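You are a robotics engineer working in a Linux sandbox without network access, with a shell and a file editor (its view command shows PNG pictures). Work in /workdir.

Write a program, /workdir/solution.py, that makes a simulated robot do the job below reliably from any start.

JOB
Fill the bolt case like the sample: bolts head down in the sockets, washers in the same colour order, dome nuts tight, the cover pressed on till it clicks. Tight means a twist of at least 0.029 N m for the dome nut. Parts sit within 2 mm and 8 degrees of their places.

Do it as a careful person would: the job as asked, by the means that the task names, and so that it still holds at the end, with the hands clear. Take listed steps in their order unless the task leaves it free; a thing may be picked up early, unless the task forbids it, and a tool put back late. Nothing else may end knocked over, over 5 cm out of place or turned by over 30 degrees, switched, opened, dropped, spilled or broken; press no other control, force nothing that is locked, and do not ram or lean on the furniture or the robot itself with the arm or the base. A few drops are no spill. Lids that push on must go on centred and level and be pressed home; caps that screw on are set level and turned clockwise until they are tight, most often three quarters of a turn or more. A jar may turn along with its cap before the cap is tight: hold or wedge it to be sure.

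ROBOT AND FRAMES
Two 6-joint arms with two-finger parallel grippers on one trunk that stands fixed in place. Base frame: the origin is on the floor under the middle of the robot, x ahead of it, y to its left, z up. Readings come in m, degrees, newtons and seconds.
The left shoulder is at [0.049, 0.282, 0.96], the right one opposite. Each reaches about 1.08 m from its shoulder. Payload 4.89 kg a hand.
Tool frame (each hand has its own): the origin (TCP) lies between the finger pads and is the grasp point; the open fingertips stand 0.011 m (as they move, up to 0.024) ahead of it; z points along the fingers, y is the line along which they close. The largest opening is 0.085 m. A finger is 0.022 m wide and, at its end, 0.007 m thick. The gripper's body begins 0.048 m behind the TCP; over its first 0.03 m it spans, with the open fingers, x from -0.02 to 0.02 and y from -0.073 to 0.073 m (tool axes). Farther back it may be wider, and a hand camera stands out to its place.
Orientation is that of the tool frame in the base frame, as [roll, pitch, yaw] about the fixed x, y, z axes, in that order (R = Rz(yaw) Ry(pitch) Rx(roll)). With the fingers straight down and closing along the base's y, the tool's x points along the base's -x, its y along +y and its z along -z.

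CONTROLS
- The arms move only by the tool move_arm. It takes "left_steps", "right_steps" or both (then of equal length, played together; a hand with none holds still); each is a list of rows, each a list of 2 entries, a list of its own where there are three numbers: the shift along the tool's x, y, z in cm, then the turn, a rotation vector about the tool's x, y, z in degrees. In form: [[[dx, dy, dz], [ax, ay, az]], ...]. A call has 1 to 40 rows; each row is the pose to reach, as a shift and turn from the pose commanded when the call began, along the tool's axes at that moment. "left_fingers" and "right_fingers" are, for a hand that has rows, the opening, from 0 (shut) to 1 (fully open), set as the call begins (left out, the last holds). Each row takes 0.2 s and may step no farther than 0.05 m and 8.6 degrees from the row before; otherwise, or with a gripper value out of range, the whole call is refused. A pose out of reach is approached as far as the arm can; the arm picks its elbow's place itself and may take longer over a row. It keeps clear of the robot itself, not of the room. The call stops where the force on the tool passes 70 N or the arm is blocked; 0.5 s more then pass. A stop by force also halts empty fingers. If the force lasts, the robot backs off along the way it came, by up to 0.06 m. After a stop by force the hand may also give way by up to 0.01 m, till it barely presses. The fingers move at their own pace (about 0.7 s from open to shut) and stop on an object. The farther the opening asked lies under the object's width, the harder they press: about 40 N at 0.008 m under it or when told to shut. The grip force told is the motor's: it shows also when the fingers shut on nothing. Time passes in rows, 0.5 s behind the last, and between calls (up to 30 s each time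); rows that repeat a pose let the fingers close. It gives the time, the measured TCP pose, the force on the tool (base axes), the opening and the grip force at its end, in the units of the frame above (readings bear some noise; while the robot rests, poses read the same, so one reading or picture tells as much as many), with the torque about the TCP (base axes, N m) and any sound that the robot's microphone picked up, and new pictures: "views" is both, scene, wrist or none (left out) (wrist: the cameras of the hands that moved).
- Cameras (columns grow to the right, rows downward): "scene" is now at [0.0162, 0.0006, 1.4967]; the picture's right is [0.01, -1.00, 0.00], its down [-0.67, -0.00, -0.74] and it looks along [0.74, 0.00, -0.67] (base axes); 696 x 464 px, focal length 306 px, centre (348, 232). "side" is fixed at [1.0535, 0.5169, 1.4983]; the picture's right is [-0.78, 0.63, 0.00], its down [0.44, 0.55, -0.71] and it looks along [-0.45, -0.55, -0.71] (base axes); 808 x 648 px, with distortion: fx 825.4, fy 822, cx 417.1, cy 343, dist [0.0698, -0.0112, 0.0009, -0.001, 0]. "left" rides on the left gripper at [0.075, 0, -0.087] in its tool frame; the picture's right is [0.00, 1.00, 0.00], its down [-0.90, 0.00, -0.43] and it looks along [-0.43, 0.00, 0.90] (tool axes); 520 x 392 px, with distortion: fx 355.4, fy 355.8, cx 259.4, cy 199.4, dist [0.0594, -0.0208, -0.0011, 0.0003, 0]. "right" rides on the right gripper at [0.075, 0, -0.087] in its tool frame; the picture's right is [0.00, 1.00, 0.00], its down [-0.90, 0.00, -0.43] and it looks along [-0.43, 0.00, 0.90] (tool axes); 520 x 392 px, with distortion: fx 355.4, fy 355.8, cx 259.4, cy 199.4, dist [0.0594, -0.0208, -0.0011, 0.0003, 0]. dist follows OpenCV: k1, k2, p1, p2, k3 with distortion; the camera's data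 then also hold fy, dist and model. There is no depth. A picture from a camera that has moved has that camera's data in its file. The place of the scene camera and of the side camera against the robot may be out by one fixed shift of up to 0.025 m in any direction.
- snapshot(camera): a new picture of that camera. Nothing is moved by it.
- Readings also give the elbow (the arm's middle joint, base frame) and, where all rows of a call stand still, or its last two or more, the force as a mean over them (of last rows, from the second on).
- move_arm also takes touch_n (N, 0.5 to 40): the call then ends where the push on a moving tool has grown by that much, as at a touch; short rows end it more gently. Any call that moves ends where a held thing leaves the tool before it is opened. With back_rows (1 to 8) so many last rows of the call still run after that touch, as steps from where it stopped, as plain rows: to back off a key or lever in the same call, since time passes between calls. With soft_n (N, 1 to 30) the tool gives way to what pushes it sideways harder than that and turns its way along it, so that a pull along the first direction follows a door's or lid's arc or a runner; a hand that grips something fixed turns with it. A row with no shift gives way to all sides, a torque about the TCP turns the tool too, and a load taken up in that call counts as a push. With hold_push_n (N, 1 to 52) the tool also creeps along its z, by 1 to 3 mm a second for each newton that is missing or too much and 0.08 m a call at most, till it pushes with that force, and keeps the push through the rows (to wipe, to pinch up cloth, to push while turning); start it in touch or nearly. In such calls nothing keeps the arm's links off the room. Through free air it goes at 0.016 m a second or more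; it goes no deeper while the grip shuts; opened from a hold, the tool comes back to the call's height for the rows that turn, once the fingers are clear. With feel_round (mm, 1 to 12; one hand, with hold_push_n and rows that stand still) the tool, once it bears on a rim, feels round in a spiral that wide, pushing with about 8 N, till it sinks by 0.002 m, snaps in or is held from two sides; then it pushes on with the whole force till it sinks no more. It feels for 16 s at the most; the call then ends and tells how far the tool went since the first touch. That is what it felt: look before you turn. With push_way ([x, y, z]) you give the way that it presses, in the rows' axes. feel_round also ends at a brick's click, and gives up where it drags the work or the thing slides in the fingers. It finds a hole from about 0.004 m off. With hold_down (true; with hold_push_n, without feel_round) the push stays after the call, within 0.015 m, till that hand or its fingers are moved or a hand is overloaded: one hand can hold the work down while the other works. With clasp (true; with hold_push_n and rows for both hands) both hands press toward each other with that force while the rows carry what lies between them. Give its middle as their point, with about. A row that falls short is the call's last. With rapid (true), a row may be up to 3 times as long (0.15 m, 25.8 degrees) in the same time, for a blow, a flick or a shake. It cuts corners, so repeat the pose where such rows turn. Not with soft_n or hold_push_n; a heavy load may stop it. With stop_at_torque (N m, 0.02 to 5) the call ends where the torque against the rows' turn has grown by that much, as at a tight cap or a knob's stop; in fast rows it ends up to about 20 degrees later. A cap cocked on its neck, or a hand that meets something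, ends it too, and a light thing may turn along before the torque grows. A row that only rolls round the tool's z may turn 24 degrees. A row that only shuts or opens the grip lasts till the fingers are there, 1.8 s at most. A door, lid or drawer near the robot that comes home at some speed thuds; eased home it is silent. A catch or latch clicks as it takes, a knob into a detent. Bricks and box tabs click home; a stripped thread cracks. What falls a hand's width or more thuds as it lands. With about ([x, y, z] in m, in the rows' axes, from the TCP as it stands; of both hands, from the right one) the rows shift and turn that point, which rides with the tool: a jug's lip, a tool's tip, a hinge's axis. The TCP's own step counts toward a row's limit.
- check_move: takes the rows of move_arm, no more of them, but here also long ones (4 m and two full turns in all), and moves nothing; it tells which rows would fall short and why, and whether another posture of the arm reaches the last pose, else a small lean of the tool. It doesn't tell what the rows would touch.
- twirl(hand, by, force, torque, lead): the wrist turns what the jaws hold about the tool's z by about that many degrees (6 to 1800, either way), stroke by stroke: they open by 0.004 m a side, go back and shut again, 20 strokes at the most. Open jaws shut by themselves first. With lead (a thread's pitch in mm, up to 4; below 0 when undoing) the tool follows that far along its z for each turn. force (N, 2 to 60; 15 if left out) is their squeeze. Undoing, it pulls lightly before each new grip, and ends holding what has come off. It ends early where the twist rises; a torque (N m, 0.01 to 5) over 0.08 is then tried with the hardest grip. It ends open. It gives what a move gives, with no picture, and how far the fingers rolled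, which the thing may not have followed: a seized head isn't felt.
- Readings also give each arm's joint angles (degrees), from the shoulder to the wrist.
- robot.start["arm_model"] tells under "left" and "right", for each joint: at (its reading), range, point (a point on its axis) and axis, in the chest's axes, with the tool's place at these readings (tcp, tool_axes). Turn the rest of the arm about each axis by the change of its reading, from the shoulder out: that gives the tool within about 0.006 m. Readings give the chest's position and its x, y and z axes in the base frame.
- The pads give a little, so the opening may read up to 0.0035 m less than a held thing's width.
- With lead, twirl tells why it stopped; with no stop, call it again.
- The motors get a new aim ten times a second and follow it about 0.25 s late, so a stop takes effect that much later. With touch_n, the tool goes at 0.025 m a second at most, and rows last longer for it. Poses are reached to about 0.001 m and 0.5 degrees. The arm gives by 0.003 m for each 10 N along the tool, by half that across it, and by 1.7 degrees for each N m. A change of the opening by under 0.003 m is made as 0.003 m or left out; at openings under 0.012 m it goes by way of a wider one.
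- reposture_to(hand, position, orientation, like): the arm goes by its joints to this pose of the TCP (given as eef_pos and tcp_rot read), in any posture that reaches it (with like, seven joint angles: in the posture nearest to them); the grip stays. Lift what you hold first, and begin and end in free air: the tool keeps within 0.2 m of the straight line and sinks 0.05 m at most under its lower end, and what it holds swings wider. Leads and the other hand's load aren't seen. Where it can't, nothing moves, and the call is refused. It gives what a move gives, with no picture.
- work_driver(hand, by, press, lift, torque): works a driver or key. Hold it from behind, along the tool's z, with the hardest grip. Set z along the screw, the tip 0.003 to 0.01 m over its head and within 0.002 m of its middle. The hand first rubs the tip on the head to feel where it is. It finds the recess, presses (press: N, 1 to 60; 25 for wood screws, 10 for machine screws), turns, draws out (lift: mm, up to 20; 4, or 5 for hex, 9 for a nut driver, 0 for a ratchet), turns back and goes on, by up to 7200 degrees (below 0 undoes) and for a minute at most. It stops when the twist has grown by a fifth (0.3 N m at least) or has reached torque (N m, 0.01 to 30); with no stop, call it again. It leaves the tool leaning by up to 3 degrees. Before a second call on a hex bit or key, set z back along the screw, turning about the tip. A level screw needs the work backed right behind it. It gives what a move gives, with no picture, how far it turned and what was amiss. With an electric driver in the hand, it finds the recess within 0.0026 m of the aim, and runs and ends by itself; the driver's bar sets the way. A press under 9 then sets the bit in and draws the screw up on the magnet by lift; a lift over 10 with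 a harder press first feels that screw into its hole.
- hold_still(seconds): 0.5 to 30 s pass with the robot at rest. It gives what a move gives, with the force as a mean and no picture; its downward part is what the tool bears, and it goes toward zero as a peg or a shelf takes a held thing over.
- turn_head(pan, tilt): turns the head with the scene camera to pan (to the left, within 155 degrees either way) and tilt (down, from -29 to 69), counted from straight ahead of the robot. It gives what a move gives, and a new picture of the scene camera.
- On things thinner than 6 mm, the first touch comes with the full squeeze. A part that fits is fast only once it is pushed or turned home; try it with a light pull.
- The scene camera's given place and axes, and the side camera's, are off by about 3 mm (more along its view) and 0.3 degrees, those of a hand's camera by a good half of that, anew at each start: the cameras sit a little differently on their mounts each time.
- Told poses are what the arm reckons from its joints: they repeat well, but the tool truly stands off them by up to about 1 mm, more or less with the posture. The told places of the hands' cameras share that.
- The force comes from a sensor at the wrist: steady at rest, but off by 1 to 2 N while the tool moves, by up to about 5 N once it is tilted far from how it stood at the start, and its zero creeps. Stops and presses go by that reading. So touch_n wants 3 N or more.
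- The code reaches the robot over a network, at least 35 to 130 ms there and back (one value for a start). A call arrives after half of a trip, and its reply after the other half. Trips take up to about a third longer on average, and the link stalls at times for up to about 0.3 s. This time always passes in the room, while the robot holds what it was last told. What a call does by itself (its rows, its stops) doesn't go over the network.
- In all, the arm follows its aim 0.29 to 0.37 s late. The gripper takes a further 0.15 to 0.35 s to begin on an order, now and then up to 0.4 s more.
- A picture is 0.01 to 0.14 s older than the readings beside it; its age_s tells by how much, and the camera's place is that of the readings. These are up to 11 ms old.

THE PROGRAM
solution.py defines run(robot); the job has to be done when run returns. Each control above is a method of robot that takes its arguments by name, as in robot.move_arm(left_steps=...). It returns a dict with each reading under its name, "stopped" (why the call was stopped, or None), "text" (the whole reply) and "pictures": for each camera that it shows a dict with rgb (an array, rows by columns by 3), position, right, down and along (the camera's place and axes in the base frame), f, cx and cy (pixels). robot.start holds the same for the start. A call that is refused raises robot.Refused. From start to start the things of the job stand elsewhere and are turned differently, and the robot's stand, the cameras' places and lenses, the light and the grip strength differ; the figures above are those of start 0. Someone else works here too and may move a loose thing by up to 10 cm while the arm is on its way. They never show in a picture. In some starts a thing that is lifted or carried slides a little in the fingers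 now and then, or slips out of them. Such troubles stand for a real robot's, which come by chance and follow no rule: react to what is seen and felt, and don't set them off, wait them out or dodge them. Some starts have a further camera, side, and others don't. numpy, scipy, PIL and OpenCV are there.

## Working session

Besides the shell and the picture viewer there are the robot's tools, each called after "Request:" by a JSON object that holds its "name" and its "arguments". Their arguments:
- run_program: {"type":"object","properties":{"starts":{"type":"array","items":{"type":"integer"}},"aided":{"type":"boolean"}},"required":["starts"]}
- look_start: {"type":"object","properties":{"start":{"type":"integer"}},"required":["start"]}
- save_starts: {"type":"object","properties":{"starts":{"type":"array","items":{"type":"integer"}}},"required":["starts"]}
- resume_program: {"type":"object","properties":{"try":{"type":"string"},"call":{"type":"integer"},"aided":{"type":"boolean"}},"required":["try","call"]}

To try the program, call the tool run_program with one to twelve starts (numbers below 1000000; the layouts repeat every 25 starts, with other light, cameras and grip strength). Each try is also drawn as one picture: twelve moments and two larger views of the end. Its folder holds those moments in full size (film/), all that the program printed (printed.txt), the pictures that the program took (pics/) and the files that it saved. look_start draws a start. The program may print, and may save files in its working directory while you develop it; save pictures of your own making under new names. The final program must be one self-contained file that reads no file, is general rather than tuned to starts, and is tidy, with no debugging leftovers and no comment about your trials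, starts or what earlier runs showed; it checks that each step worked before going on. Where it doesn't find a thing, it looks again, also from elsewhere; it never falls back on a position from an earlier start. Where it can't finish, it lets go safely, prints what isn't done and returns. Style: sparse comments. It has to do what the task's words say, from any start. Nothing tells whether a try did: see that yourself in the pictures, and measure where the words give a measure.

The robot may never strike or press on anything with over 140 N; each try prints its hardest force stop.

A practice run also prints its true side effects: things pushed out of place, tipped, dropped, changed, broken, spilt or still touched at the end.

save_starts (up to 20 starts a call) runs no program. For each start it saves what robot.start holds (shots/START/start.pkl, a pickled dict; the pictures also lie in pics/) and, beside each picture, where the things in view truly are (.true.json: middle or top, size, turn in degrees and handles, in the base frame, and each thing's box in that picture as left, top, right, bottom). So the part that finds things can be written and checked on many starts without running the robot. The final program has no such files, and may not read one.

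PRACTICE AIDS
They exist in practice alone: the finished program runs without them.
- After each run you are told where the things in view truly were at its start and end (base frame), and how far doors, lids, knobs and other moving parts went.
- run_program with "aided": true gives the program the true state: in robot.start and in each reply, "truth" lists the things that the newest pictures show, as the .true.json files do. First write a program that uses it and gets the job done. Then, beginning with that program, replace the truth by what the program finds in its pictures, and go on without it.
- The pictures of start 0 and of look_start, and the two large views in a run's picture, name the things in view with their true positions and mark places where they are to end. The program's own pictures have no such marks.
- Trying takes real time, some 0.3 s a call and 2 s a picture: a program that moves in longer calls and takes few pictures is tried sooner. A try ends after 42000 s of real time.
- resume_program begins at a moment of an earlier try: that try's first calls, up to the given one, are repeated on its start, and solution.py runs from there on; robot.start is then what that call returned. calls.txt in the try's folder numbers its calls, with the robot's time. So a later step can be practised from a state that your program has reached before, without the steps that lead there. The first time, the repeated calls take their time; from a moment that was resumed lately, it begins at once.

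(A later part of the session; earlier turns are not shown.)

```bash
cd /workdir && grep -v blob runs/018_start0/debug.txt | sed -n '20,$p' | awk '!/stroke/ || ($3>1400)' | grep -v ' press ' | cut -c1-200
```

```text
bolt [771.5 264.  800.3] yaw 28 sh 0.86 hue 0 b 0.40
washer [809.2 146.6 800.3] yaw 0 sh 0.78 hue 147 b 0.00
bolt [815.6 251.6 800.3] yaw 44 sh 0.87 hue 0 b 0.48
[31] == bolt 1 119.6 115
[31] pick bolt [815.6 251.6 800.3] yaw 44 sh 0.87 hue 0 b 0.48 left 0.9336 0 -1.418 -14.89
[33]   look bolt [816.7 252.  798.9] yaw 44 sh 0.78 hue 0 b 0.37
[36]   grip 5.1 37.6
[37]    match 1 0.685
[37]   in hand 0 5.1 [801.1 -62.  855.4] bolt(802,-62,864 y-151 t0)
[37]   target [-1.2519 -0.3663  0.    ] 0.6755
[40]   touch True [-0.1  0.4 -4. ] [0.  0.2 1.1] bolt(800,-62,821 y-151 t0)
[45]   bolt tip 11.19 bolt(800,-62,821 y-150 t0)
[45] == bolt 2 125.2 156.5
[45] pick bolt [ 742.  -202.1  800.3] yaw 4 sh 0.79 hue 0 b 0.54 right 1.389 0 3.808 30.11
[47]   look bolt [ 741.8 -200.3  800.1] yaw 5 sh 0.80 hue 0 b 0.27
[50]   grip 5.6 37.5
[51]    match 1 0.7768
[51]   in hand 0 5.6 [799.7 -23.9 857.4] bolt(800,-24,865 y90 t0)
[51]   target [-0.2956  0.6305  0.    ] 0.6781
[54]   touch True [ 0.1 -0.2 -3.9] [-0.2 -1.1  1.2] bolt(800,-24,821 y90 t0)
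[59]   bolt tip 12.01 bolt(800,-24,821 y90 t0)
[59] == bolt 3 192.4 162.3
[59] pick bolt [772.5 264.4 798.9] yaw 27 sh 0.76 hue 0 b 0.41 left 1.447 0 -17.96 -14.89
[61]   look bolt [772.  264.4 798.9] yaw 28 sh 0.75 hue 0 b 0.35
[64]   grip 5.1 38
[65]    match 1 0.7376
[65]   in hand 0 5.1 [799.3  14.3 855.9] bolt(800,14,865 y89 t0)
[65]   target [-0.8192 -0.1057  0.    ] 0.6919
[70]   touch True [-0.2  0.  -4.2] [-0.1  0.1  1.3] bolt(800,14,821 y89 t0)
[75]   bolt tip 11.41 bolt(800,14,821 y90 t0)
[75] == bolt 4 197.7 230.6
[75] pick bolt [703.9 216.7 800.3] yaw 9 sh 0.80 hue 0 b 0.50 left 2.487 0 8.764 -29.89
[76]   look bolt [705.3 216.4 798.9] yaw 11 sh 0.77 hue 0 b 0.26
[79]   grip 5.6 37.1
[80]    match 1 0.6551
[80]   in hand 0 5.6 [800.1  52.3 856. ] bolt(800,53,865 y29 t0)
[80]   target [-0.2534 -0.0761  0.    ] 0.6775
[89]   touch True [ 0.1 -0.1 -4.2] [0.5 0.1 0.8] bolt(800,52,821 y29 t0)
[94]   bolt tip 11.29 bolt(800,52,821 y30 t0)
[94] == washer 1 197.7 267.7
[94] pick washer [809.2 146.6 800.3] yaw 0 sh 0.78 hue 147 b 0.00 left 5.193 0 -15 -15
[95]   look washer [810.6 145.8 798.9] yaw 0 sh 0.61 hue 149 b 0.00
[98]   grip 19.5 39.5
[99]    match 1 0.6991
[99]   in hand 0 19.5 [799.2 -61.9 855.7] bolt(800,-62,821 y-150 t0) washer(801,-62,860 y136 t0)
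[99]   target [-1.4481  0.0073  0.    ] 0.6449
[102]   touch True [-0.1857 -0.4425 -0.4995] [0.4 0.1 1. ] bolt(800,-62,821 y-150 t0) washer(800,-62,820 y135 t0)
[104]   washer [-0.1091  0.4117  0.    ] 0.4951 145.5 bolt(800,-62,821 y-150 t0) washer(800,-62,820 y135 t0)
[104] == washer 2 197.7 292.8
[104] pick washer [735.1 254.9 798.9] yaw 0 sh 0.64 hue -89 b 0.00 left 5.157 0 0 -15
[105]   look washer [734.8 254.8 798.9] yaw 0 sh 0.59 hue -96 b 0.00
[108]   grip 20 40.2
[109]    match 1 0.7484
[109]   in hand 0 20 [801.2 -23.3 855.9] bolt(800,-24,821 y90 t0) washer(802,-23,860 y-107 t0)
[109]   target [-0.9828 -0.1934  0.    ] 0.5907
[112]   touch True [ 0.3902 -0.1611 -0.6013] [ 0.3 -0.2  1.2] bolt(800,-24,821 y90 t0) washer(800,-24,820 y-107 t0)
[114]   washer [ 0.1647 -0.1298  0.    ] 0.5062 -93.17 bolt(800,-24,821 y90 t0) washer(800,-24,820 y-107 t0)
[114] == washer 3 197.7 319.2
[114] pick washer [768.4 202.4 798.9] yaw 0 sh 0.53 hue 0 b 0.00 left 5.126 0 -15 -15
[115]   look washer [768.3 202.7 798.9] yaw 0 sh 0.48 hue 0 b 0.00
[118]   grip 19.5 40.1
[119]    match 1 0.6902
[119]   in hand 0 19.5 [799.9  13.7 856.2] bolt(800,14,821 y90 t0) washer(800,14,861 y67 t1)
[119]   target [-0.659  -0.0359  0.    ] 0.6327
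[124]   touch True [-0.0686  0.1102 -0.3995] [0.6 0.4 1.1] bolt(800,14,821 y90 t0) washer(800,14,820 y67 t0)
[126]   washer [-0.0584  0.1774  0.    ] 0.6067 -0.6486 bolt(800,14,821 y90 t0) washer(800,15,820 y67 t0)
[126] == washer 4 197.7 347.1
[126] pick washer [705.1 176.9 798.9] yaw 0 sh 0.66 hue -138 b 0.00 right 6.722 0 45 30
[128]   look washer [705.5 177.1 800.1] yaw 0 sh 0.67 hue -140 b 0.00
[131]   grip 19.5 39.4
[132]    match 1 0.9031
[132]   in hand 0 19.5 [800.   52.3 857.4] washer(800,52,860 y77 t0) bolt(800,52,821 y30 t0)
[132]   target [0.2178 0.3506 0.    ] 0.6656
[135]   touch True [ 0.3508 -0.0991 -0.4996] [ 0.3 -0.2  1.9] washer(800,52,820 y77 t0) bolt(800,52,821 y30 t0)
[137]   washer [0.1365 0.0729 0.    ] 0.6619 -138.5 washer(800,52,820 y77 t0) bolt(800,52,821 y29 t0)
[137] == nut 1 379.2 352.3
[137] pick nut [ 782.6 -201.7  800.3] yaw 47 sh 0.63 hue 0 b -0.54 right 18.15 0 16.99 30
[138]   look nut [ 782.2 -200.   800.1] yaw 43 sh 0.59 hue 0 b -0.27
[141]   grip 9.9 39.8
[142]    match 1 0.7158
[142]   in hand 0 9.9 [800.1 -61.5 857.1] bolt(800,-62,821 y-150 t0) washer(800,-62,820 y135 t0) nut(800,-62,863 y60 t1)
[142]   target [-0.4019  0.3735  0.    ] 0.5809
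[149]   touch True [-0.2 -0.1 11.1] [-0.1 -0.6  1.7] bolt(799,-62,821 y-150 t1) washer(799,-62,820 y135 t1) nut(800,-62,834 y60 t1)
[197]    stroke 1440 op 9.9 lag -0 [ 0.3 -1.1  0.1] 0 bolt(800,-62,821 y-157 t1) washer(800,-62,820 y130 t1) nut(800,-62,830 y61 t1) -> bolt(799,-62,821 y-155 t2) washer(799,-62,820 y132 t2) nut(799,-
[201]    stroke 1560 op 9.9 lag -0 [-0.7 -0.6  0.2] 0 bolt(800,-62,821 y-153 t2) washer(799,-62,820 y134 t2) nut(800,-61,830 y-59 t2) -> bolt(800,-62,821 y-154 t0) washer(799,-62,820 y134 t0) nut(800,
[205]    stroke 1580 op 9.9 lag -0 [-0.1 -0.7  0. ] 0 bolt(800,-62,821 y-157 t0) washer(800,-62,820 y131 t0) nut(800,-62,830 y-79 t0) -> bolt(800,-62,821 y-155 t0) washer(800,-62,820 y132 t0) nut(800,
[209]    stroke 1600 op 9.9 lag -0 [ 0.7 -0.8  0.5] 0 bolt(800,-62,821 y-157 t1) washer(800,-62,820 y131 t1) nut(800,-62,830 y-99 t1) -> bolt(800,-62,821 y-155 t1) washer(800,-62,820 y133 t1) nut(800,
[213]    stroke 1620 op 9.9 lag -0 [ 0.  -0.6  0.6] 0 bolt(800,-62,821 y-157 t1) washer(800,-62,820 y131 t1) nut(800,-62,830 y-119 t1) -> bolt(800,-62,821 y-154 t1) washer(800,-62,820 y133 t1) nut(800
[217]    stroke 1640 op 9.9 lag -0 [ 0.4 -1.   0.2] 0 bolt(800,-62,821 y-157 t1) washer(800,-63,820 y131 t1) nut(800,-62,830 y-139 t1) -> bolt(800,-62,821 y-154 t0) washer(800,-62,820 y133 t0) nut(800
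[221]    stroke 1660 op 9.9 lag -0 [ 0.6 -0.4  0. ] 0 bolt(800,-63,821 y-157 t0) washer(800,-63,820 y130 t0) nut(800,-63,830 y-159 t0) -> bolt(800,-62,821 y-154 t1) washer(800,-62,820 y133 t1) nut(800
[225]    stroke 1680 op 9.9 lag -0 [ 0.6 -0.6  0.1] 0 bolt(800,-62,821 y-157 t1) washer(800,-62,820 y130 t1) nut(800,-62,830 y-179 t1) -> bolt(800,-62,821 y-155 t1) washer(800,-62,820 y132 t1) nut(800
[229]    stroke 1700 op 9.9 lag -0 [ 0.3 -0.9  0.5] 0 bolt(800,-62,821 y-157 t1) washer(800,-62,820 y130 t1) nut(800,-62,830 y161 t1) -> bolt(800,-62,821 y-154 t0) washer(800,-62,820 y132 t0) nut(800,
[233]    stroke 1720 op 9.9 lag -0 [0.3 0.3 0.4] 0 bolt(800,-62,821 y-157 t0) washer(800,-62,820 y130 t0) nut(800,-62,830 y141 t0) -> bolt(800,-62,821 y-154 t1) washer(800,-62,820 y132 t1) nut(800,-62
[237]    stroke 1740 op 9.9 lag -0 [ 0.3 -0.6  0.9] 0 bolt(800,-62,821 y-156 t1) washer(800,-62,820 y131 t0) nut(800,-62,829 y120 t1) -> bolt(800,-62,821 y-155 t0) washer(800,-62,820 y132 t0) nut(800,
[241]    stroke 1760 op 9.9 lag -0 [ 0.  -1.   0.9] 0 bolt(800,-62,821 y-157 t0) washer(800,-62,820 y130 t0) nut(800,-62,830 y101 t0) -> bolt(799,-62,821 y-155 t2) washer(799,-62,820 y132 t2) nut(799,
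[245]    stroke 1780 op 9.9 lag -0 [ 0.2 -1.4  0.4] 0 bolt(800,-62,821 y-156 t2) washer(800,-62,820 y131 t2) nut(799,-62,830 y81 t2) -> bolt(800,-62,821 y-155 t2) washer(800,-62,820 y132 t2) nut(800,-
[249]    stroke 1800 op 9.9 lag -0 [ 0.  -0.6  0.7] 0 bolt(800,-62,821 y-160 t2) washer(800,-62,820 y128 t2) nut(800,-61,830 y61 t2) -> bolt(800,-62,821 y-159 t1) washer(799,-62,820 y128 t1) nut(800,-
[253]    stroke 1820 op 9.9 lag -0 [-0.5 -1.2  0.4] 0 bolt(800,-62,821 y-168 t1) washer(799,-62,820 y119 t1) nut(799,-62,830 y41 t1) -> bolt(800,-62,821 y-168 t0) washer(800,-62,820 y118 t0) nut(800,-
[257]    stroke 1840 op 11.5 lag 20 [ 1.  -0.9  0.1] 0 bolt(800,-62,821 y177 t0) washer(799,-62,820 y104 t0) nut(800,-62,830 y19 t0) -> bolt(800,-62,821 y154 t1) washer(799,-62,820 y81 t1) nut(800,-62
[262]    stroke 1860 op 11.2 lag 18 [-0.1 -1.1  0.6] 1 bolt(800,-62,821 y154 t0) washer(800,-62,820 y81 t0) nut(800,-62,829 y-3 t0) -> bolt(800,-62,821 y155 t0) washer(800,-62,820 y82 t0) nut(800,-62,
[267]    stroke 1880 op 11.2 lag 18 [ 0.  -0.8  0.7] 2 bolt(800,-62,821 y155 t0) washer(800,-62,820 y82 t0) nut(800,-62,829 y-2 t0) -> bolt(800,-62,821 y155 t0) washer(800,-62,820 y82 t0) nut(800,-62,
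[272]    stroke 1900 op 11.2 lag 18 [ 0.2 -0.4  0. ] 3 bolt(800,-62,821 y153 t0) washer(800,-61,820 y80 t0) nut(800,-62,829 y-3 t0) -> bolt(800,-62,821 y155 t0) washer(799,-62,820 y82 t0) nut(800,-62,
[277]   nut top 18.21 bolt(800,-62,821 y155 t0) washer(799,-62,820 y82 t0) nut(800,-62,829 y-2 t0)
[277] == nut 2 701.6 352.3
[277] pick nut [ 866.7 -207.3  800.3] yaw 46 sh 0.74 hue 0 b -0.34 right 18.18 0 16.26 30
[278]   look nut [ 866.6 -205.5  800.1] yaw 43 sh 0.64 hue 0 b -0.33
[281]   grip 9.9 39.8
[282]    match 1 0.6852
[282]   in hand 0 9.9 [799.2 -23.6 857.4] bolt(800,-24,821 y90 t0) washer(800,-24,820 y-107 t0) nut(799,-24,863 y60 t0)
[282]   target [-0.2568  0.2792  0.    ] 0.4484
[285]   touch True [-0.  -0.5 11.4] [ 0.2 -0.5  1.9] bolt(800,-24,821 y90 t0) washer(800,-24,820 y-107 t0) nut(800,-24,834 y60 t0)
[333]    stroke 1440 op 9.9 lag -0 [ 0.6 -0.5  0.4] 0 bolt(800,-24,821 y83 t1) washer(800,-24,820 y-114 t1) nut(800,-24,831 y61 t1) -> bolt(800,-24,821 y85 t0) washer(800,-24,820 y-112 t0) nut(800,-24
[337]    stroke 1560 op 9.9 lag -0 [ 0.2 -0.3  0.4] 0 bolt(800,-24,821 y83 t0) washer(800,-25,820 y-114 t0) nut(800,-24,830 y-60 t0) -> bolt(800,-24,821 y85 t1) washer(800,-24,820 y-112 t1) nut(800,-2
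[341]    stroke 1580 op 9.9 lag -0 [ 0.5 -0.7  1.3] 0 bolt(800,-24,821 y83 t1) washer(800,-24,820 y-113 t1) nut(800,-24,830 y-79 t1) -> bolt(800,-24,821 y86 t1) washer(800,-24,820 y-111 t1) nut(800,-2
[345]    stroke 1600 op 9.9 lag -0 [ 0.1 -1.1  1. ] 0 bolt(800,-24,821 y84 t1) washer(800,-24,820 y-112 t1) nut(800,-24,830 y-99 t1) -> bolt(800,-24,821 y85 t1) washer(800,-24,820 y-111 t1) nut(800,-2
[349]    stroke 1620 op 9.9 lag -0 [ 0.7 -1.8  0.3] 0 bolt(800,-24,821 y83 t1) washer(800,-24,820 y-113 t1) nut(800,-24,830 y-120 t1) -> bolt(800,-24,821 y84 t0) washer(800,-24,820 y-112 t0) nut(800,-
[353]    stroke 1640 op 9.9 lag -0 [ 0.5 -0.7  0.4] 0 bolt(800,-24,822 y83 t0) washer(800,-24,821 y-114 t0) nut(800,-24,830 y-139 t0) -> bolt(800,-24,821 y86 t0) washer(800,-24,820 y-111 t0) nut(800,-
[357]    stroke 1660 op 9.9 lag -0 [ 0.4 -0.9  0.8] 0 bolt(800,-24,821 y83 t0) washer(800,-24,820 y-113 t0) nut(800,-24,830 y-161 t0) -> bolt(800,-24,821 y85 t2) washer(800,-24,820 y-112 t2) nut(800,-
[361]    stroke 1680 op 9.9 lag -0 [ 0.3 -1.   0.7] 0 bolt(800,-24,821 y83 t2) washer(800,-24,820 y-113 t2) nut(800,-23,830 y-179 t2) -> bolt(800,-24,821 y85 t0) washer(800,-24,820 y-111 t0) nut(800,-
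[365]    stroke 1700 op 9.9 lag -0 [ 0.9 -1.8  2.1] 0 bolt(800,-24,821 y83 t0) washer(800,-24,820 y-113 t0) nut(800,-24,830 y161 t0) -> bolt(800,-24,821 y85 t0) washer(800,-24,820 y-111 t0) nut(800,-2
[369]    stroke 1720 op 9.9 lag -0 [ 0.  -0.4  1.4] 0 bolt(800,-23,821 y85 t1) washer(800,-24,820 y-111 t1) nut(800,-23,830 y140 t0) -> bolt(800,-24,821 y86 t0) washer(800,-24,820 y-110 t0) nut(800,-2
[373]    stroke 1740 op 9.9 lag -0 [ 0.3 -1.9  0.5] 0 bolt(800,-24,821 y83 t0) washer(800,-24,820 y-114 t0) nut(800,-24,830 y120 t0) -> bolt(800,-23,821 y86 t3) washer(800,-24,820 y-111 t3) nut(800,-2
[377]    stroke 1760 op 9.9 lag -0 [ 0.2 -1.1  0.1] 0 bolt(800,-24,821 y84 t3) washer(800,-25,820 y-113 t3) nut(800,-24,830 y100 t3) -> bolt(800,-24,821 y85 t2) washer(800,-24,820 y-111 t2) nut(800,-2
[381]    stroke 1780 op 9.9 lag -0 [ 0.8 -1.5  0.5] 0 bolt(800,-24,821 y83 t2) washer(800,-25,820 y-113 t2) nut(800,-24,830 y81 t2) -> bolt(800,-24,821 y85 t1) washer(800,-24,820 y-111 t1) nut(800,-24
[385]    stroke 1800 op 9.9 lag -0 [ 1.1 -1.1  0.8] 0 bolt(800,-24,821 y80 t1) washer(800,-24,820 y-116 t1) nut(800,-24,830 y61 t1) -> bolt(800,-24,821 y82 t0) washer(800,-24,820 y-115 t0) nut(800,-24
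[389]    stroke 1820 op 9.9 lag -0 [ 0.8 -1.1  0.1] 0 bolt(800,-24,821 y72 t0) washer(800,-24,820 y-125 t0) nut(800,-24,830 y41 t0) -> bolt(800,-24,821 y71 t0) washer(800,-25,820 y-125 t0) nut(800,-24
[393]    stroke 1840 op 11.5 lag 20 [ 0.3 -1.2  0. ] 0 bolt(800,-24,821 y58 t0) washer(800,-25,820 y-139 t0) nut(800,-24,830 y19 t0) -> bolt(800,-24,821 y33 t1) washer(800,-25,820 y-164 t1) nut(800,-2
[398]    stroke 1860 op 11.2 lag 18 [ 0.1 -1.1  2.9] 1 bolt(800,-24,821 y35 t0) washer(800,-24,820 y-162 t0) nut(800,-24,829 y-3 t0) -> bolt(800,-24,821 y35 t0) washer(800,-24,820 y-162 t0) nut(800,-2
[403]    stroke 1880 op 11.2 lag 18 [ 0.2 -1.8  0.6] 2 bolt(800,-24,821 y35 t0) washer(800,-24,820 y-162 t0) nut(800,-24,829 y-3 t0) -> bolt(800,-24,821 y36 t0) washer(800,-25,820 y-161 t0) nut(800,-2
[408]    stroke 1900 op 11.2 lag 18 [ 0.4 -1.3  1.2] 3 bolt(800,-24,821 y34 t0) washer(800,-24,820 y-162 t0) nut(800,-24,829 y-4 t0) -> bolt(800,-24,821 y35 t1) washer(800,-24,820 y-161 t1) nut(800,-2
[413]   nut top 18.21 bolt(800,-24,821 y35 t0) washer(800,-24,820 y-161 t0) nut(800,-24,829 y-2 t0)
[413] == nut 3 1020 352.3
[413] pick nut [ 912.6 -232.1  800.3] yaw 1 sh 0.76 hue 0 b -0.50 right 19.07 0 30.91 30
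[414]   look nut [ 911.7 -230.1  800.1] yaw 1 sh 0.63 hue 0 b -0.31
[417]   grip 9.9 40
[418]    match 1 0.6917
[418]   in hand 0 9.9 [800.4  14.2 856.3] bolt(800,14,821 y90 t0) washer(799,14,820 y68 t0) nut(800,14,862 y60 t0)
[418]   target [-0.5248  0.3564  0.    ] 0.714
[421]   touch True [ 0.3 -0.2 11.5] [ 0.1 -0.7  1.8] bolt(800,14,821 y90 t0) washer(799,14,820 y68 t0) nut(800,14,834 y60 t0)
[469]    stroke 1440 op 9.9 lag -0 [ 0.8 -1.5  0.8] 0 bolt(799,14,821 y87 t2) washer(799,14,820 y67 t2) nut(800,14,831 y60 t2) -> bolt(799,14,821 y88 t1) washer(799,14,820 y68 t1) nut(799,14,830 y60 t
[473]    stroke 1560 op 9.9 lag -0 [ 0.2 -0.4  1. ] 0 bolt(799,14,821 y87 t1) washer(799,14,820 y67 t1) nut(800,14,830 y-59 t1) -> bolt(800,14,821 y87 t1) washer(799,14,820 y67 t1) nut(800,14,830 y-59
[477]    stroke 1580 op 9.9 lag -0 [ 0.7 -1.6  0.3] 0 bolt(800,14,821 y83 t1) washer(799,13,820 y63 t1) nut(800,14,830 y-79 t1) -> bolt(800,14,821 y85 t1) washer(799,13,820 y65 t1) nut(800,14,830 y-79
[481]    stroke 1600 op 9.9 lag -0 [ 0.5 -1.2  0.6] 0 bolt(800,14,821 y83 t1) washer(799,13,820 y64 t1) nut(800,14,830 y-99 t1) -> bolt(800,14,821 y85 t1) washer(799,14,820 y66 t1) nut(800,14,830 y-99
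[485]    stroke 1620 op 9.9 lag -0 [ 0.3 -1.3 -0.3] 0 bolt(800,14,821 y84 t1) washer(799,14,820 y64 t1) nut(800,14,830 y-119 t1) -> bolt(800,14,821 y86 t0) washer(799,14,820 y66 t0) nut(800,14,830 y-1
[489]    stroke 1640 op 9.9 lag -0 [ 0.1 -1.3  0. ] 0 bolt(800,13,821 y83 t0) washer(799,13,820 y64 t0) nut(800,13,830 y-140 t0) -> bolt(800,13,821 y86 t0) washer(799,13,820 y66 t0) nut(800,13,830 y-1
[493]    stroke 1660 op 9.9 lag -0 [ 0.9 -0.8  0.3] 0 bolt(800,13,821 y83 t0) washer(799,13,820 y63 t0) nut(800,13,830 y-159 t0) -> bolt(800,14,821 y86 t2) washer(799,14,820 y67 t2) nut(800,14,830 y-1
[497]    stroke 1680 op 9.9 lag -0 [ 0.4 -1.2  0.4] 0 bolt(800,14,822 y83 t2) washer(799,14,821 y64 t2) nut(800,14,831 y-179 t2) -> bolt(800,14,821 y86 t1) washer(799,14,820 y67 t1) nut(799,14,830 y-1
[501]    stroke 1700 op 9.9 lag -0 [-0.1 -0.8  0.5] 0 bolt(800,14,821 y83 t1) washer(799,14,820 y64 t1) nut(799,14,830 y161 t1) -> bolt(800,14,821 y86 t0) washer(799,14,821 y66 t0) nut(800,14,830 y160
[505]    stroke 1720 op 9.9 lag -0 [ 0.6 -1.2  0. ] 0 bolt(800,14,821 y83 t0) washer(799,14,821 y63 t0) nut(800,14,830 y140 t0) -> bolt(800,14,821 y85 t1) washer(799,14,820 y65 t1) nut(800,15,830 y141
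[509]    stroke 1740 op 9.9 lag -0 [ 0.3 -0.6  0.1] 0 bolt(800,14,821 y83 t1) washer(799,14,820 y63 t1) nut(800,14,830 y121 t1) -> bolt(800,14,821 y85 t1) washer(799,14,820 y66 t1) nut(800,14,830 y121
[513]    stroke 1760 op 9.9 lag -0 [ 0.4 -1.4  0.6] 0 bolt(800,14,821 y83 t1) washer(799,14,820 y64 t1) nut(800,14,830 y101 t1) -> bolt(800,14,821 y86 t1) washer(799,14,821 y66 t1) nut(800,14,830 y100
[517]    stroke 1780 op 9.9 lag -0 [ 0.2 -1.1  0.7] 0 bolt(800,14,821 y83 t0) washer(799,14,821 y63 t0) nut(800,14,830 y80 t0) -> bolt(800,14,821 y85 t0) washer(799,14,820 y66 t0) nut(800,14,829 y81 t
[521]    stroke 1800 op 9.9 lag -0 [-0.3 -0.8  0.2] 0 bolt(800,14,821 y80 t0) washer(799,14,820 y61 t0) nut(800,14,829 y61 t0) -> bolt(800,14,821 y81 t0) washer(799,14,820 y60 t0) nut(800,14,829 y59 t
[525]    stroke 1820 op 11.2 lag 18 [ 0.5 -1.2  0.5] 0 bolt(800,14,821 y71 t0) washer(799,14,820 y51 t0) nut(800,14,829 y39 t0) -> bolt(800,14,821 y87 t0) washer(799,14,820 y67 t0) nut(800,14,829 y55 
[530]    stroke 1840 op 9.9 lag -0 [2.1 0.4 0.8] 0 bolt(800,14,821 y79 t0) washer(799,14,820 y59 t0) nut(800,14,829 y33 t0) -> bolt(799,14,821 y85 t1) washer(799,14,820 y65 t1) nut(799,14,829 y39 t1)
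[535]    stroke 1860 op 9.9 lag -0 [ 0.3 -1.2  0.3] 0 bolt(800,14,821 y74 t0) washer(799,14,820 y54 t0) nut(800,14,829 y19 t0) -> bolt(800,14,821 y72 t1) washer(799,14,820 y51 t1) nut(800,14,829 y17 t
[540]    stroke 1880 op 9.9 lag -0 [ 0.  -1.1  1.5] 0 bolt(800,14,821 y55 t0) washer(800,14,820 y34 t0) nut(800,14,829 y-1 t0) -> bolt(800,14,821 y51 t0) washer(800,14,820 y30 t0) nut(800,14,829 y-5 t
[545]    stroke 1900 op 9.9 lag -0 [ 0.  -1.4  0.4] 0 bolt(800,13,821 y33 t0) washer(800,14,820 y13 t0) nut(800,13,829 y-22 t0) -> bolt(800,13,821 y33 t0) washer(799,14,820 y13 t0) nut(800,13,829 y-22
[550]    stroke 1920 op 11.2 lag 18 [ 0.8 -0.8  0.9] 1 bolt(800,14,821 y14 t0) washer(800,14,820 y-7 t0) nut(800,14,829 y-42 t0) -> bolt(800,14,821 y34 t0) washer(800,14,820 y13 t0) nut(800,14,829 y-2
[555]    stroke 1940 op 11.2 lag 18 [ 0.7 -1.1  0.8] 2 bolt(801,14,821 y14 t0) washer(800,14,820 y-6 t0) nut(801,14,829 y-41 t0) -> bolt(800,14,821 y29 t0) washer(800,14,820 y8 t0) nut(800,14,829 y-27
[560]    stroke 1960 op 11.2 lag 18 [ 0.7 -1.4  1. ] 3 bolt(800,14,821 y9 t0) washer(800,14,820 y-11 t0) nut(800,14,829 y-47 t0) -> bolt(800,14,821 y25 t0) washer(800,14,820 y4 t0) nut(800,14,829 y-31
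[565]   nut top 18.31 bolt(800,14,821 y25 t0) washer(800,14,820 y4 t0) nut(800,14,829 y-31 t0)
[565] == nut 4 1369 352.3
[565] pick nut [ 778.6 -148.   800.3] yaw 18 sh 0.63 hue 0 b -0.55 right 19.43 0 -11.67 30
[566]   look nut [ 778.1 -146.6  800.1] yaw 23 sh 0.67 hue 0 b -0.35
[569]   grip 9.9 39.8
[570]    match 1 0.7054
[570]   in hand 0 9.9 [799.4  51.9 856.7] washer(800,52,820 y77 t0) bolt(800,52,821 y30 t0) nut(800,52,862 y-61 t0)
[570]   target [-0.0053  0.3416  0.    ] 0.5977
[581]   touch True [-0.1  0.  11.5] [ 0.  -1.1  1.1] washer(800,52,820 y77 t0) bolt(800,52,821 y30 t0) nut(800,52,834 y-61 t0)
[629]    stroke 1440 op 9.9 lag -0 [-0.3 -0.9 -0.3] 0 washer(800,52,820 y74 t1) bolt(800,52,821 y23 t1) nut(800,52,831 y-59 t1) -> washer(800,52,820 y77 t0) bolt(800,52,821 y27 t0) nut(800,52,830 y-59
[633]    stroke 1560 op 9.9 lag -0 [-0.5 -2.   0. ] 0 washer(800,52,820 y73 t0) bolt(800,52,821 y23 t0) nut(800,52,830 y-179 t0) -> washer(800,52,820 y76 t0) bolt(800,52,821 y25 t0) nut(800,52,830 y-1
[637]    stroke 1580 op 9.9 lag -0 [ 0.  -2.   0.4] 0 washer(800,52,820 y73 t1) bolt(800,52,821 y23 t1) nut(800,52,830 y160 t0) -> washer(800,52,820 y76 t1) bolt(800,52,821 y25 t1) nut(800,52,830 y161
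[641]    stroke 1600 op 9.9 lag -0 [ 0.3 -1.4  0.2] 0 washer(800,52,820 y76 t1) bolt(800,53,821 y25 t1) nut(800,53,830 y141 t1) -> washer(800,52,820 y77 t1) bolt(800,52,821 y27 t1) nut(800,53,830 y141
[645]    stroke 1620 op 9.9 lag -0 [-0.1 -1.4  0.5] 0 washer(800,52,820 y74 t1) bolt(800,52,821 y23 t1) nut(800,53,830 y121 t1) -> washer(800,52,820 y76 t1) bolt(800,52,821 y25 t1) nut(800,52,830 y122
[649]    stroke 1640 op 9.9 lag -0 [ 0.  -1.2  0.8] 0 washer(800,52,820 y74 t1) bolt(800,52,821 y23 t1) nut(800,52,830 y101 t1) -> washer(800,52,820 y75 t2) bolt(800,52,821 y25 t2) nut(801,53,830 y101
[653]    stroke 1660 op 9.9 lag -0 [ 0.5 -0.9  0.1] 0 washer(800,52,820 y75 t2) bolt(800,52,821 y24 t2) nut(800,52,830 y81 t2) -> washer(800,52,820 y76 t1) bolt(800,52,821 y25 t1) nut(800,53,830 y81 t
[657]    stroke 1680 op 9.9 lag -0 [ 0.  -1.  -0.1] 0 washer(800,52,821 y73 t1) bolt(800,52,822 y23 t1) nut(800,53,830 y61 t1) -> washer(800,52,820 y76 t1) bolt(800,52,821 y25 t1) nut(800,53,830 y61 t
[661]    stroke 1700 op 9.9 lag -0 [-0.2 -0.8  0.1] 0 washer(799,52,820 y74 t1) bolt(799,52,821 y23 t1) nut(799,52,830 y41 t1) -> washer(800,51,821 y76 t2) bolt(800,52,822 y26 t2) nut(800,52,830 y40 t
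[665]    stroke 1720 op 9.9 lag -0 [-0.1 -0.2  1.2] 0 washer(799,51,821 y73 t2) bolt(799,51,822 y23 t2) nut(799,51,830 y21 t2) -> washer(800,52,820 y76 t1) bolt(800,52,821 y25 t1) nut(800,52,830 y21 t
[669]    stroke 1740 op 9.9 lag -0 [-0.1 -1.5  0.3] 0 washer(800,52,821 y74 t1) bolt(800,52,821 y23 t1) nut(800,52,830 y1 t1) -> washer(800,52,820 y76 t0) bolt(800,52,821 y25 t0) nut(800,52,830 y0 t0)
[673]    stroke 1760 op 9.9 lag -0 [-0.2 -0.7  0. ] 0 washer(800,52,820 y74 t0) bolt(800,52,821 y23 t0) nut(800,52,830 y-19 t0) -> washer(800,52,820 y77 t0) bolt(800,52,821 y26 t0) nut(800,52,830 y-20
[677]    stroke 1780 op 9.9 lag -0 [ 0.5 -1.3  0.2] 0 washer(800,52,820 y73 t0) bolt(800,52,821 y23 t0) nut(800,52,829 y-40 t0) -> washer(800,52,820 y75 t2) bolt(800,52,821 y25 t2) nut(800,53,830 y-39
[681]    stroke 1800 op 9.9 lag -0 [-0.2 -0.8  0.2] 0 washer(800,52,820 y71 t2) bolt(800,52,821 y21 t2) nut(800,53,830 y-59 t2) -> washer(800,52,820 y72 t0) bolt(800,52,821 y22 t0) nut(800,52,830 y-59
[685]    stroke 1820 op 9.9 lag -0 [-0.7 -1.2  0.4] 0 washer(800,52,820 y62 t0) bolt(800,52,821 y12 t0) nut(800,52,830 y-79 t0) -> washer(800,52,820 y62 t0) bolt(800,52,821 y12 t0) nut(800,52,829 y-81
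[689]    stroke 1840 op 11.5 lag 20 [ 0.3 -1.4  0. ] 0 washer(800,51,820 y47 t0) bolt(800,51,821 y-2 t0) nut(800,51,829 y-101 t0) -> washer(800,51,820 y23 t1) bolt(800,52,821 y-27 t1) nut(800,52,829 y
[694]    stroke 1860 op 11.2 lag 18 [ 0.6 -1.1  0.8] 1 washer(800,52,820 y22 t0) bolt(800,52,821 y-28 t0) nut(800,52,829 y-122 t0) -> washer(800,52,820 y25 t0) bolt(800,52,821 y-25 t0) nut(800,52,829 
[699]    stroke 1880 op 9.9 lag -0 [-0.1 -1.9 -0.2] 0 washer(800,52,820 y16 t0) bolt(800,52,821 y-34 t0) nut(800,52,829 y-121 t0) -> washer(800,52,820 y28 t0) bolt(800,52,821 y-22 t0) nut(800,52,829 y
[704]    stroke 1900 op 9.9 lag -0 [-0.3 -1.3  0.7] 0 washer(800,52,820 y27 t0) bolt(801,52,821 y-23 t0) nut(801,52,829 y-121 t0) -> washer(800,51,820 y25 t0) bolt(800,52,821 y-25 t0) nut(800,52,829 y
[709]    stroke 1920 op 9.9 lag -0 [ 0.3 -0.6  1.2] 0 washer(799,51,820 y6 t0) bolt(800,52,821 y-44 t0) nut(800,52,829 y-142 t0) -> washer(800,52,820 y6 t0) bolt(800,52,821 y-44 t0) nut(800,52,829 y-1
[714]    stroke 1940 op 11.5 lag 20 [-0.2 -0.7  0.2] 1 washer(800,52,820 y2 t0) bolt(800,52,821 y-48 t0) nut(801,52,829 y-161 t0) -> washer(800,52,820 y26 t0) bolt(800,52,821 y-24 t0) nut(800,52,829 y
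[719]    stroke 1960 op 11.2 lag 18 [ 0.5 -1.7  1. ] 2 washer(800,52,820 y6 t0) bolt(801,52,821 y-43 t0) nut(801,52,829 y-157 t0) -> washer(800,51,820 y21 t0) bolt(800,52,821 y-29 t0) nut(800,52,829 y
[724]    stroke 1980 op 11.2 lag 18 [-0.2 -1.2  1.3] 3 washer(800,52,820 y2 t0) bolt(801,52,821 y-48 t0) nut(801,52,829 y-162 t0) -> washer(800,52,820 y17 t0) bolt(800,52,821 y-33 t0) nut(800,53,829 y
[729]   nut top 18.31 washer(800,52,820 y17 t0) bolt(800,52,821 y-33 t0) nut(800,52,829 y-147 t0)
[729] == set the cover on 1732 352.3
[729] pick cover [715.6  50.5 800.3] yaw 4 sh 0.72 hue 0 b 0.00 left 13.03 0 -85.69 -89.89
[731]   look cover [715.9  50.8 798.9] yaw 4 sh 0.55 hue 0 b 0.00
[734]   grip 48.3 13.9
[735]    match 1 0.6281
[735]   in hand 0 48.3 [800.5  -5.3 845.4] bolt(800,14,821 y26 t0) bolt(800,-24,821 y34 t0) washer(800,14,820 y6 t0) washer(800,-24,820 y-163 t0) nut(800,-24,829 y-4 t0) nut(800,14,829 y-29 t0) cover(
[742]   cover [ 0.6301 -0.0212  0.6986] [-0.7  0.2  1.2] bolt(800,14,821 y26 t0) bolt(800,-24,821 y34 t0) washer(800,14,820 y6 t0) washer(800,-24,820 y-163 t0) nut(800,-24,829 y-4 t0) nut(800,14,829 y
[748]   cover top 1.282 bolt(800,-24,821 y34 t0) washer(800,-24,820 y-163 t0) nut(800,-24,829 y-4 t0) cover(801,-5,825 y-90 t0)
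[749] HEARD snap
[750]   sounds ['snap'] bolt(800,-24,821 y34 t0) washer(800,-24,820 y-163 t0) nut(800,-24,829 y-4 t0) cover(800,-5,824 y-90 t0)
[751] real time 2888
```

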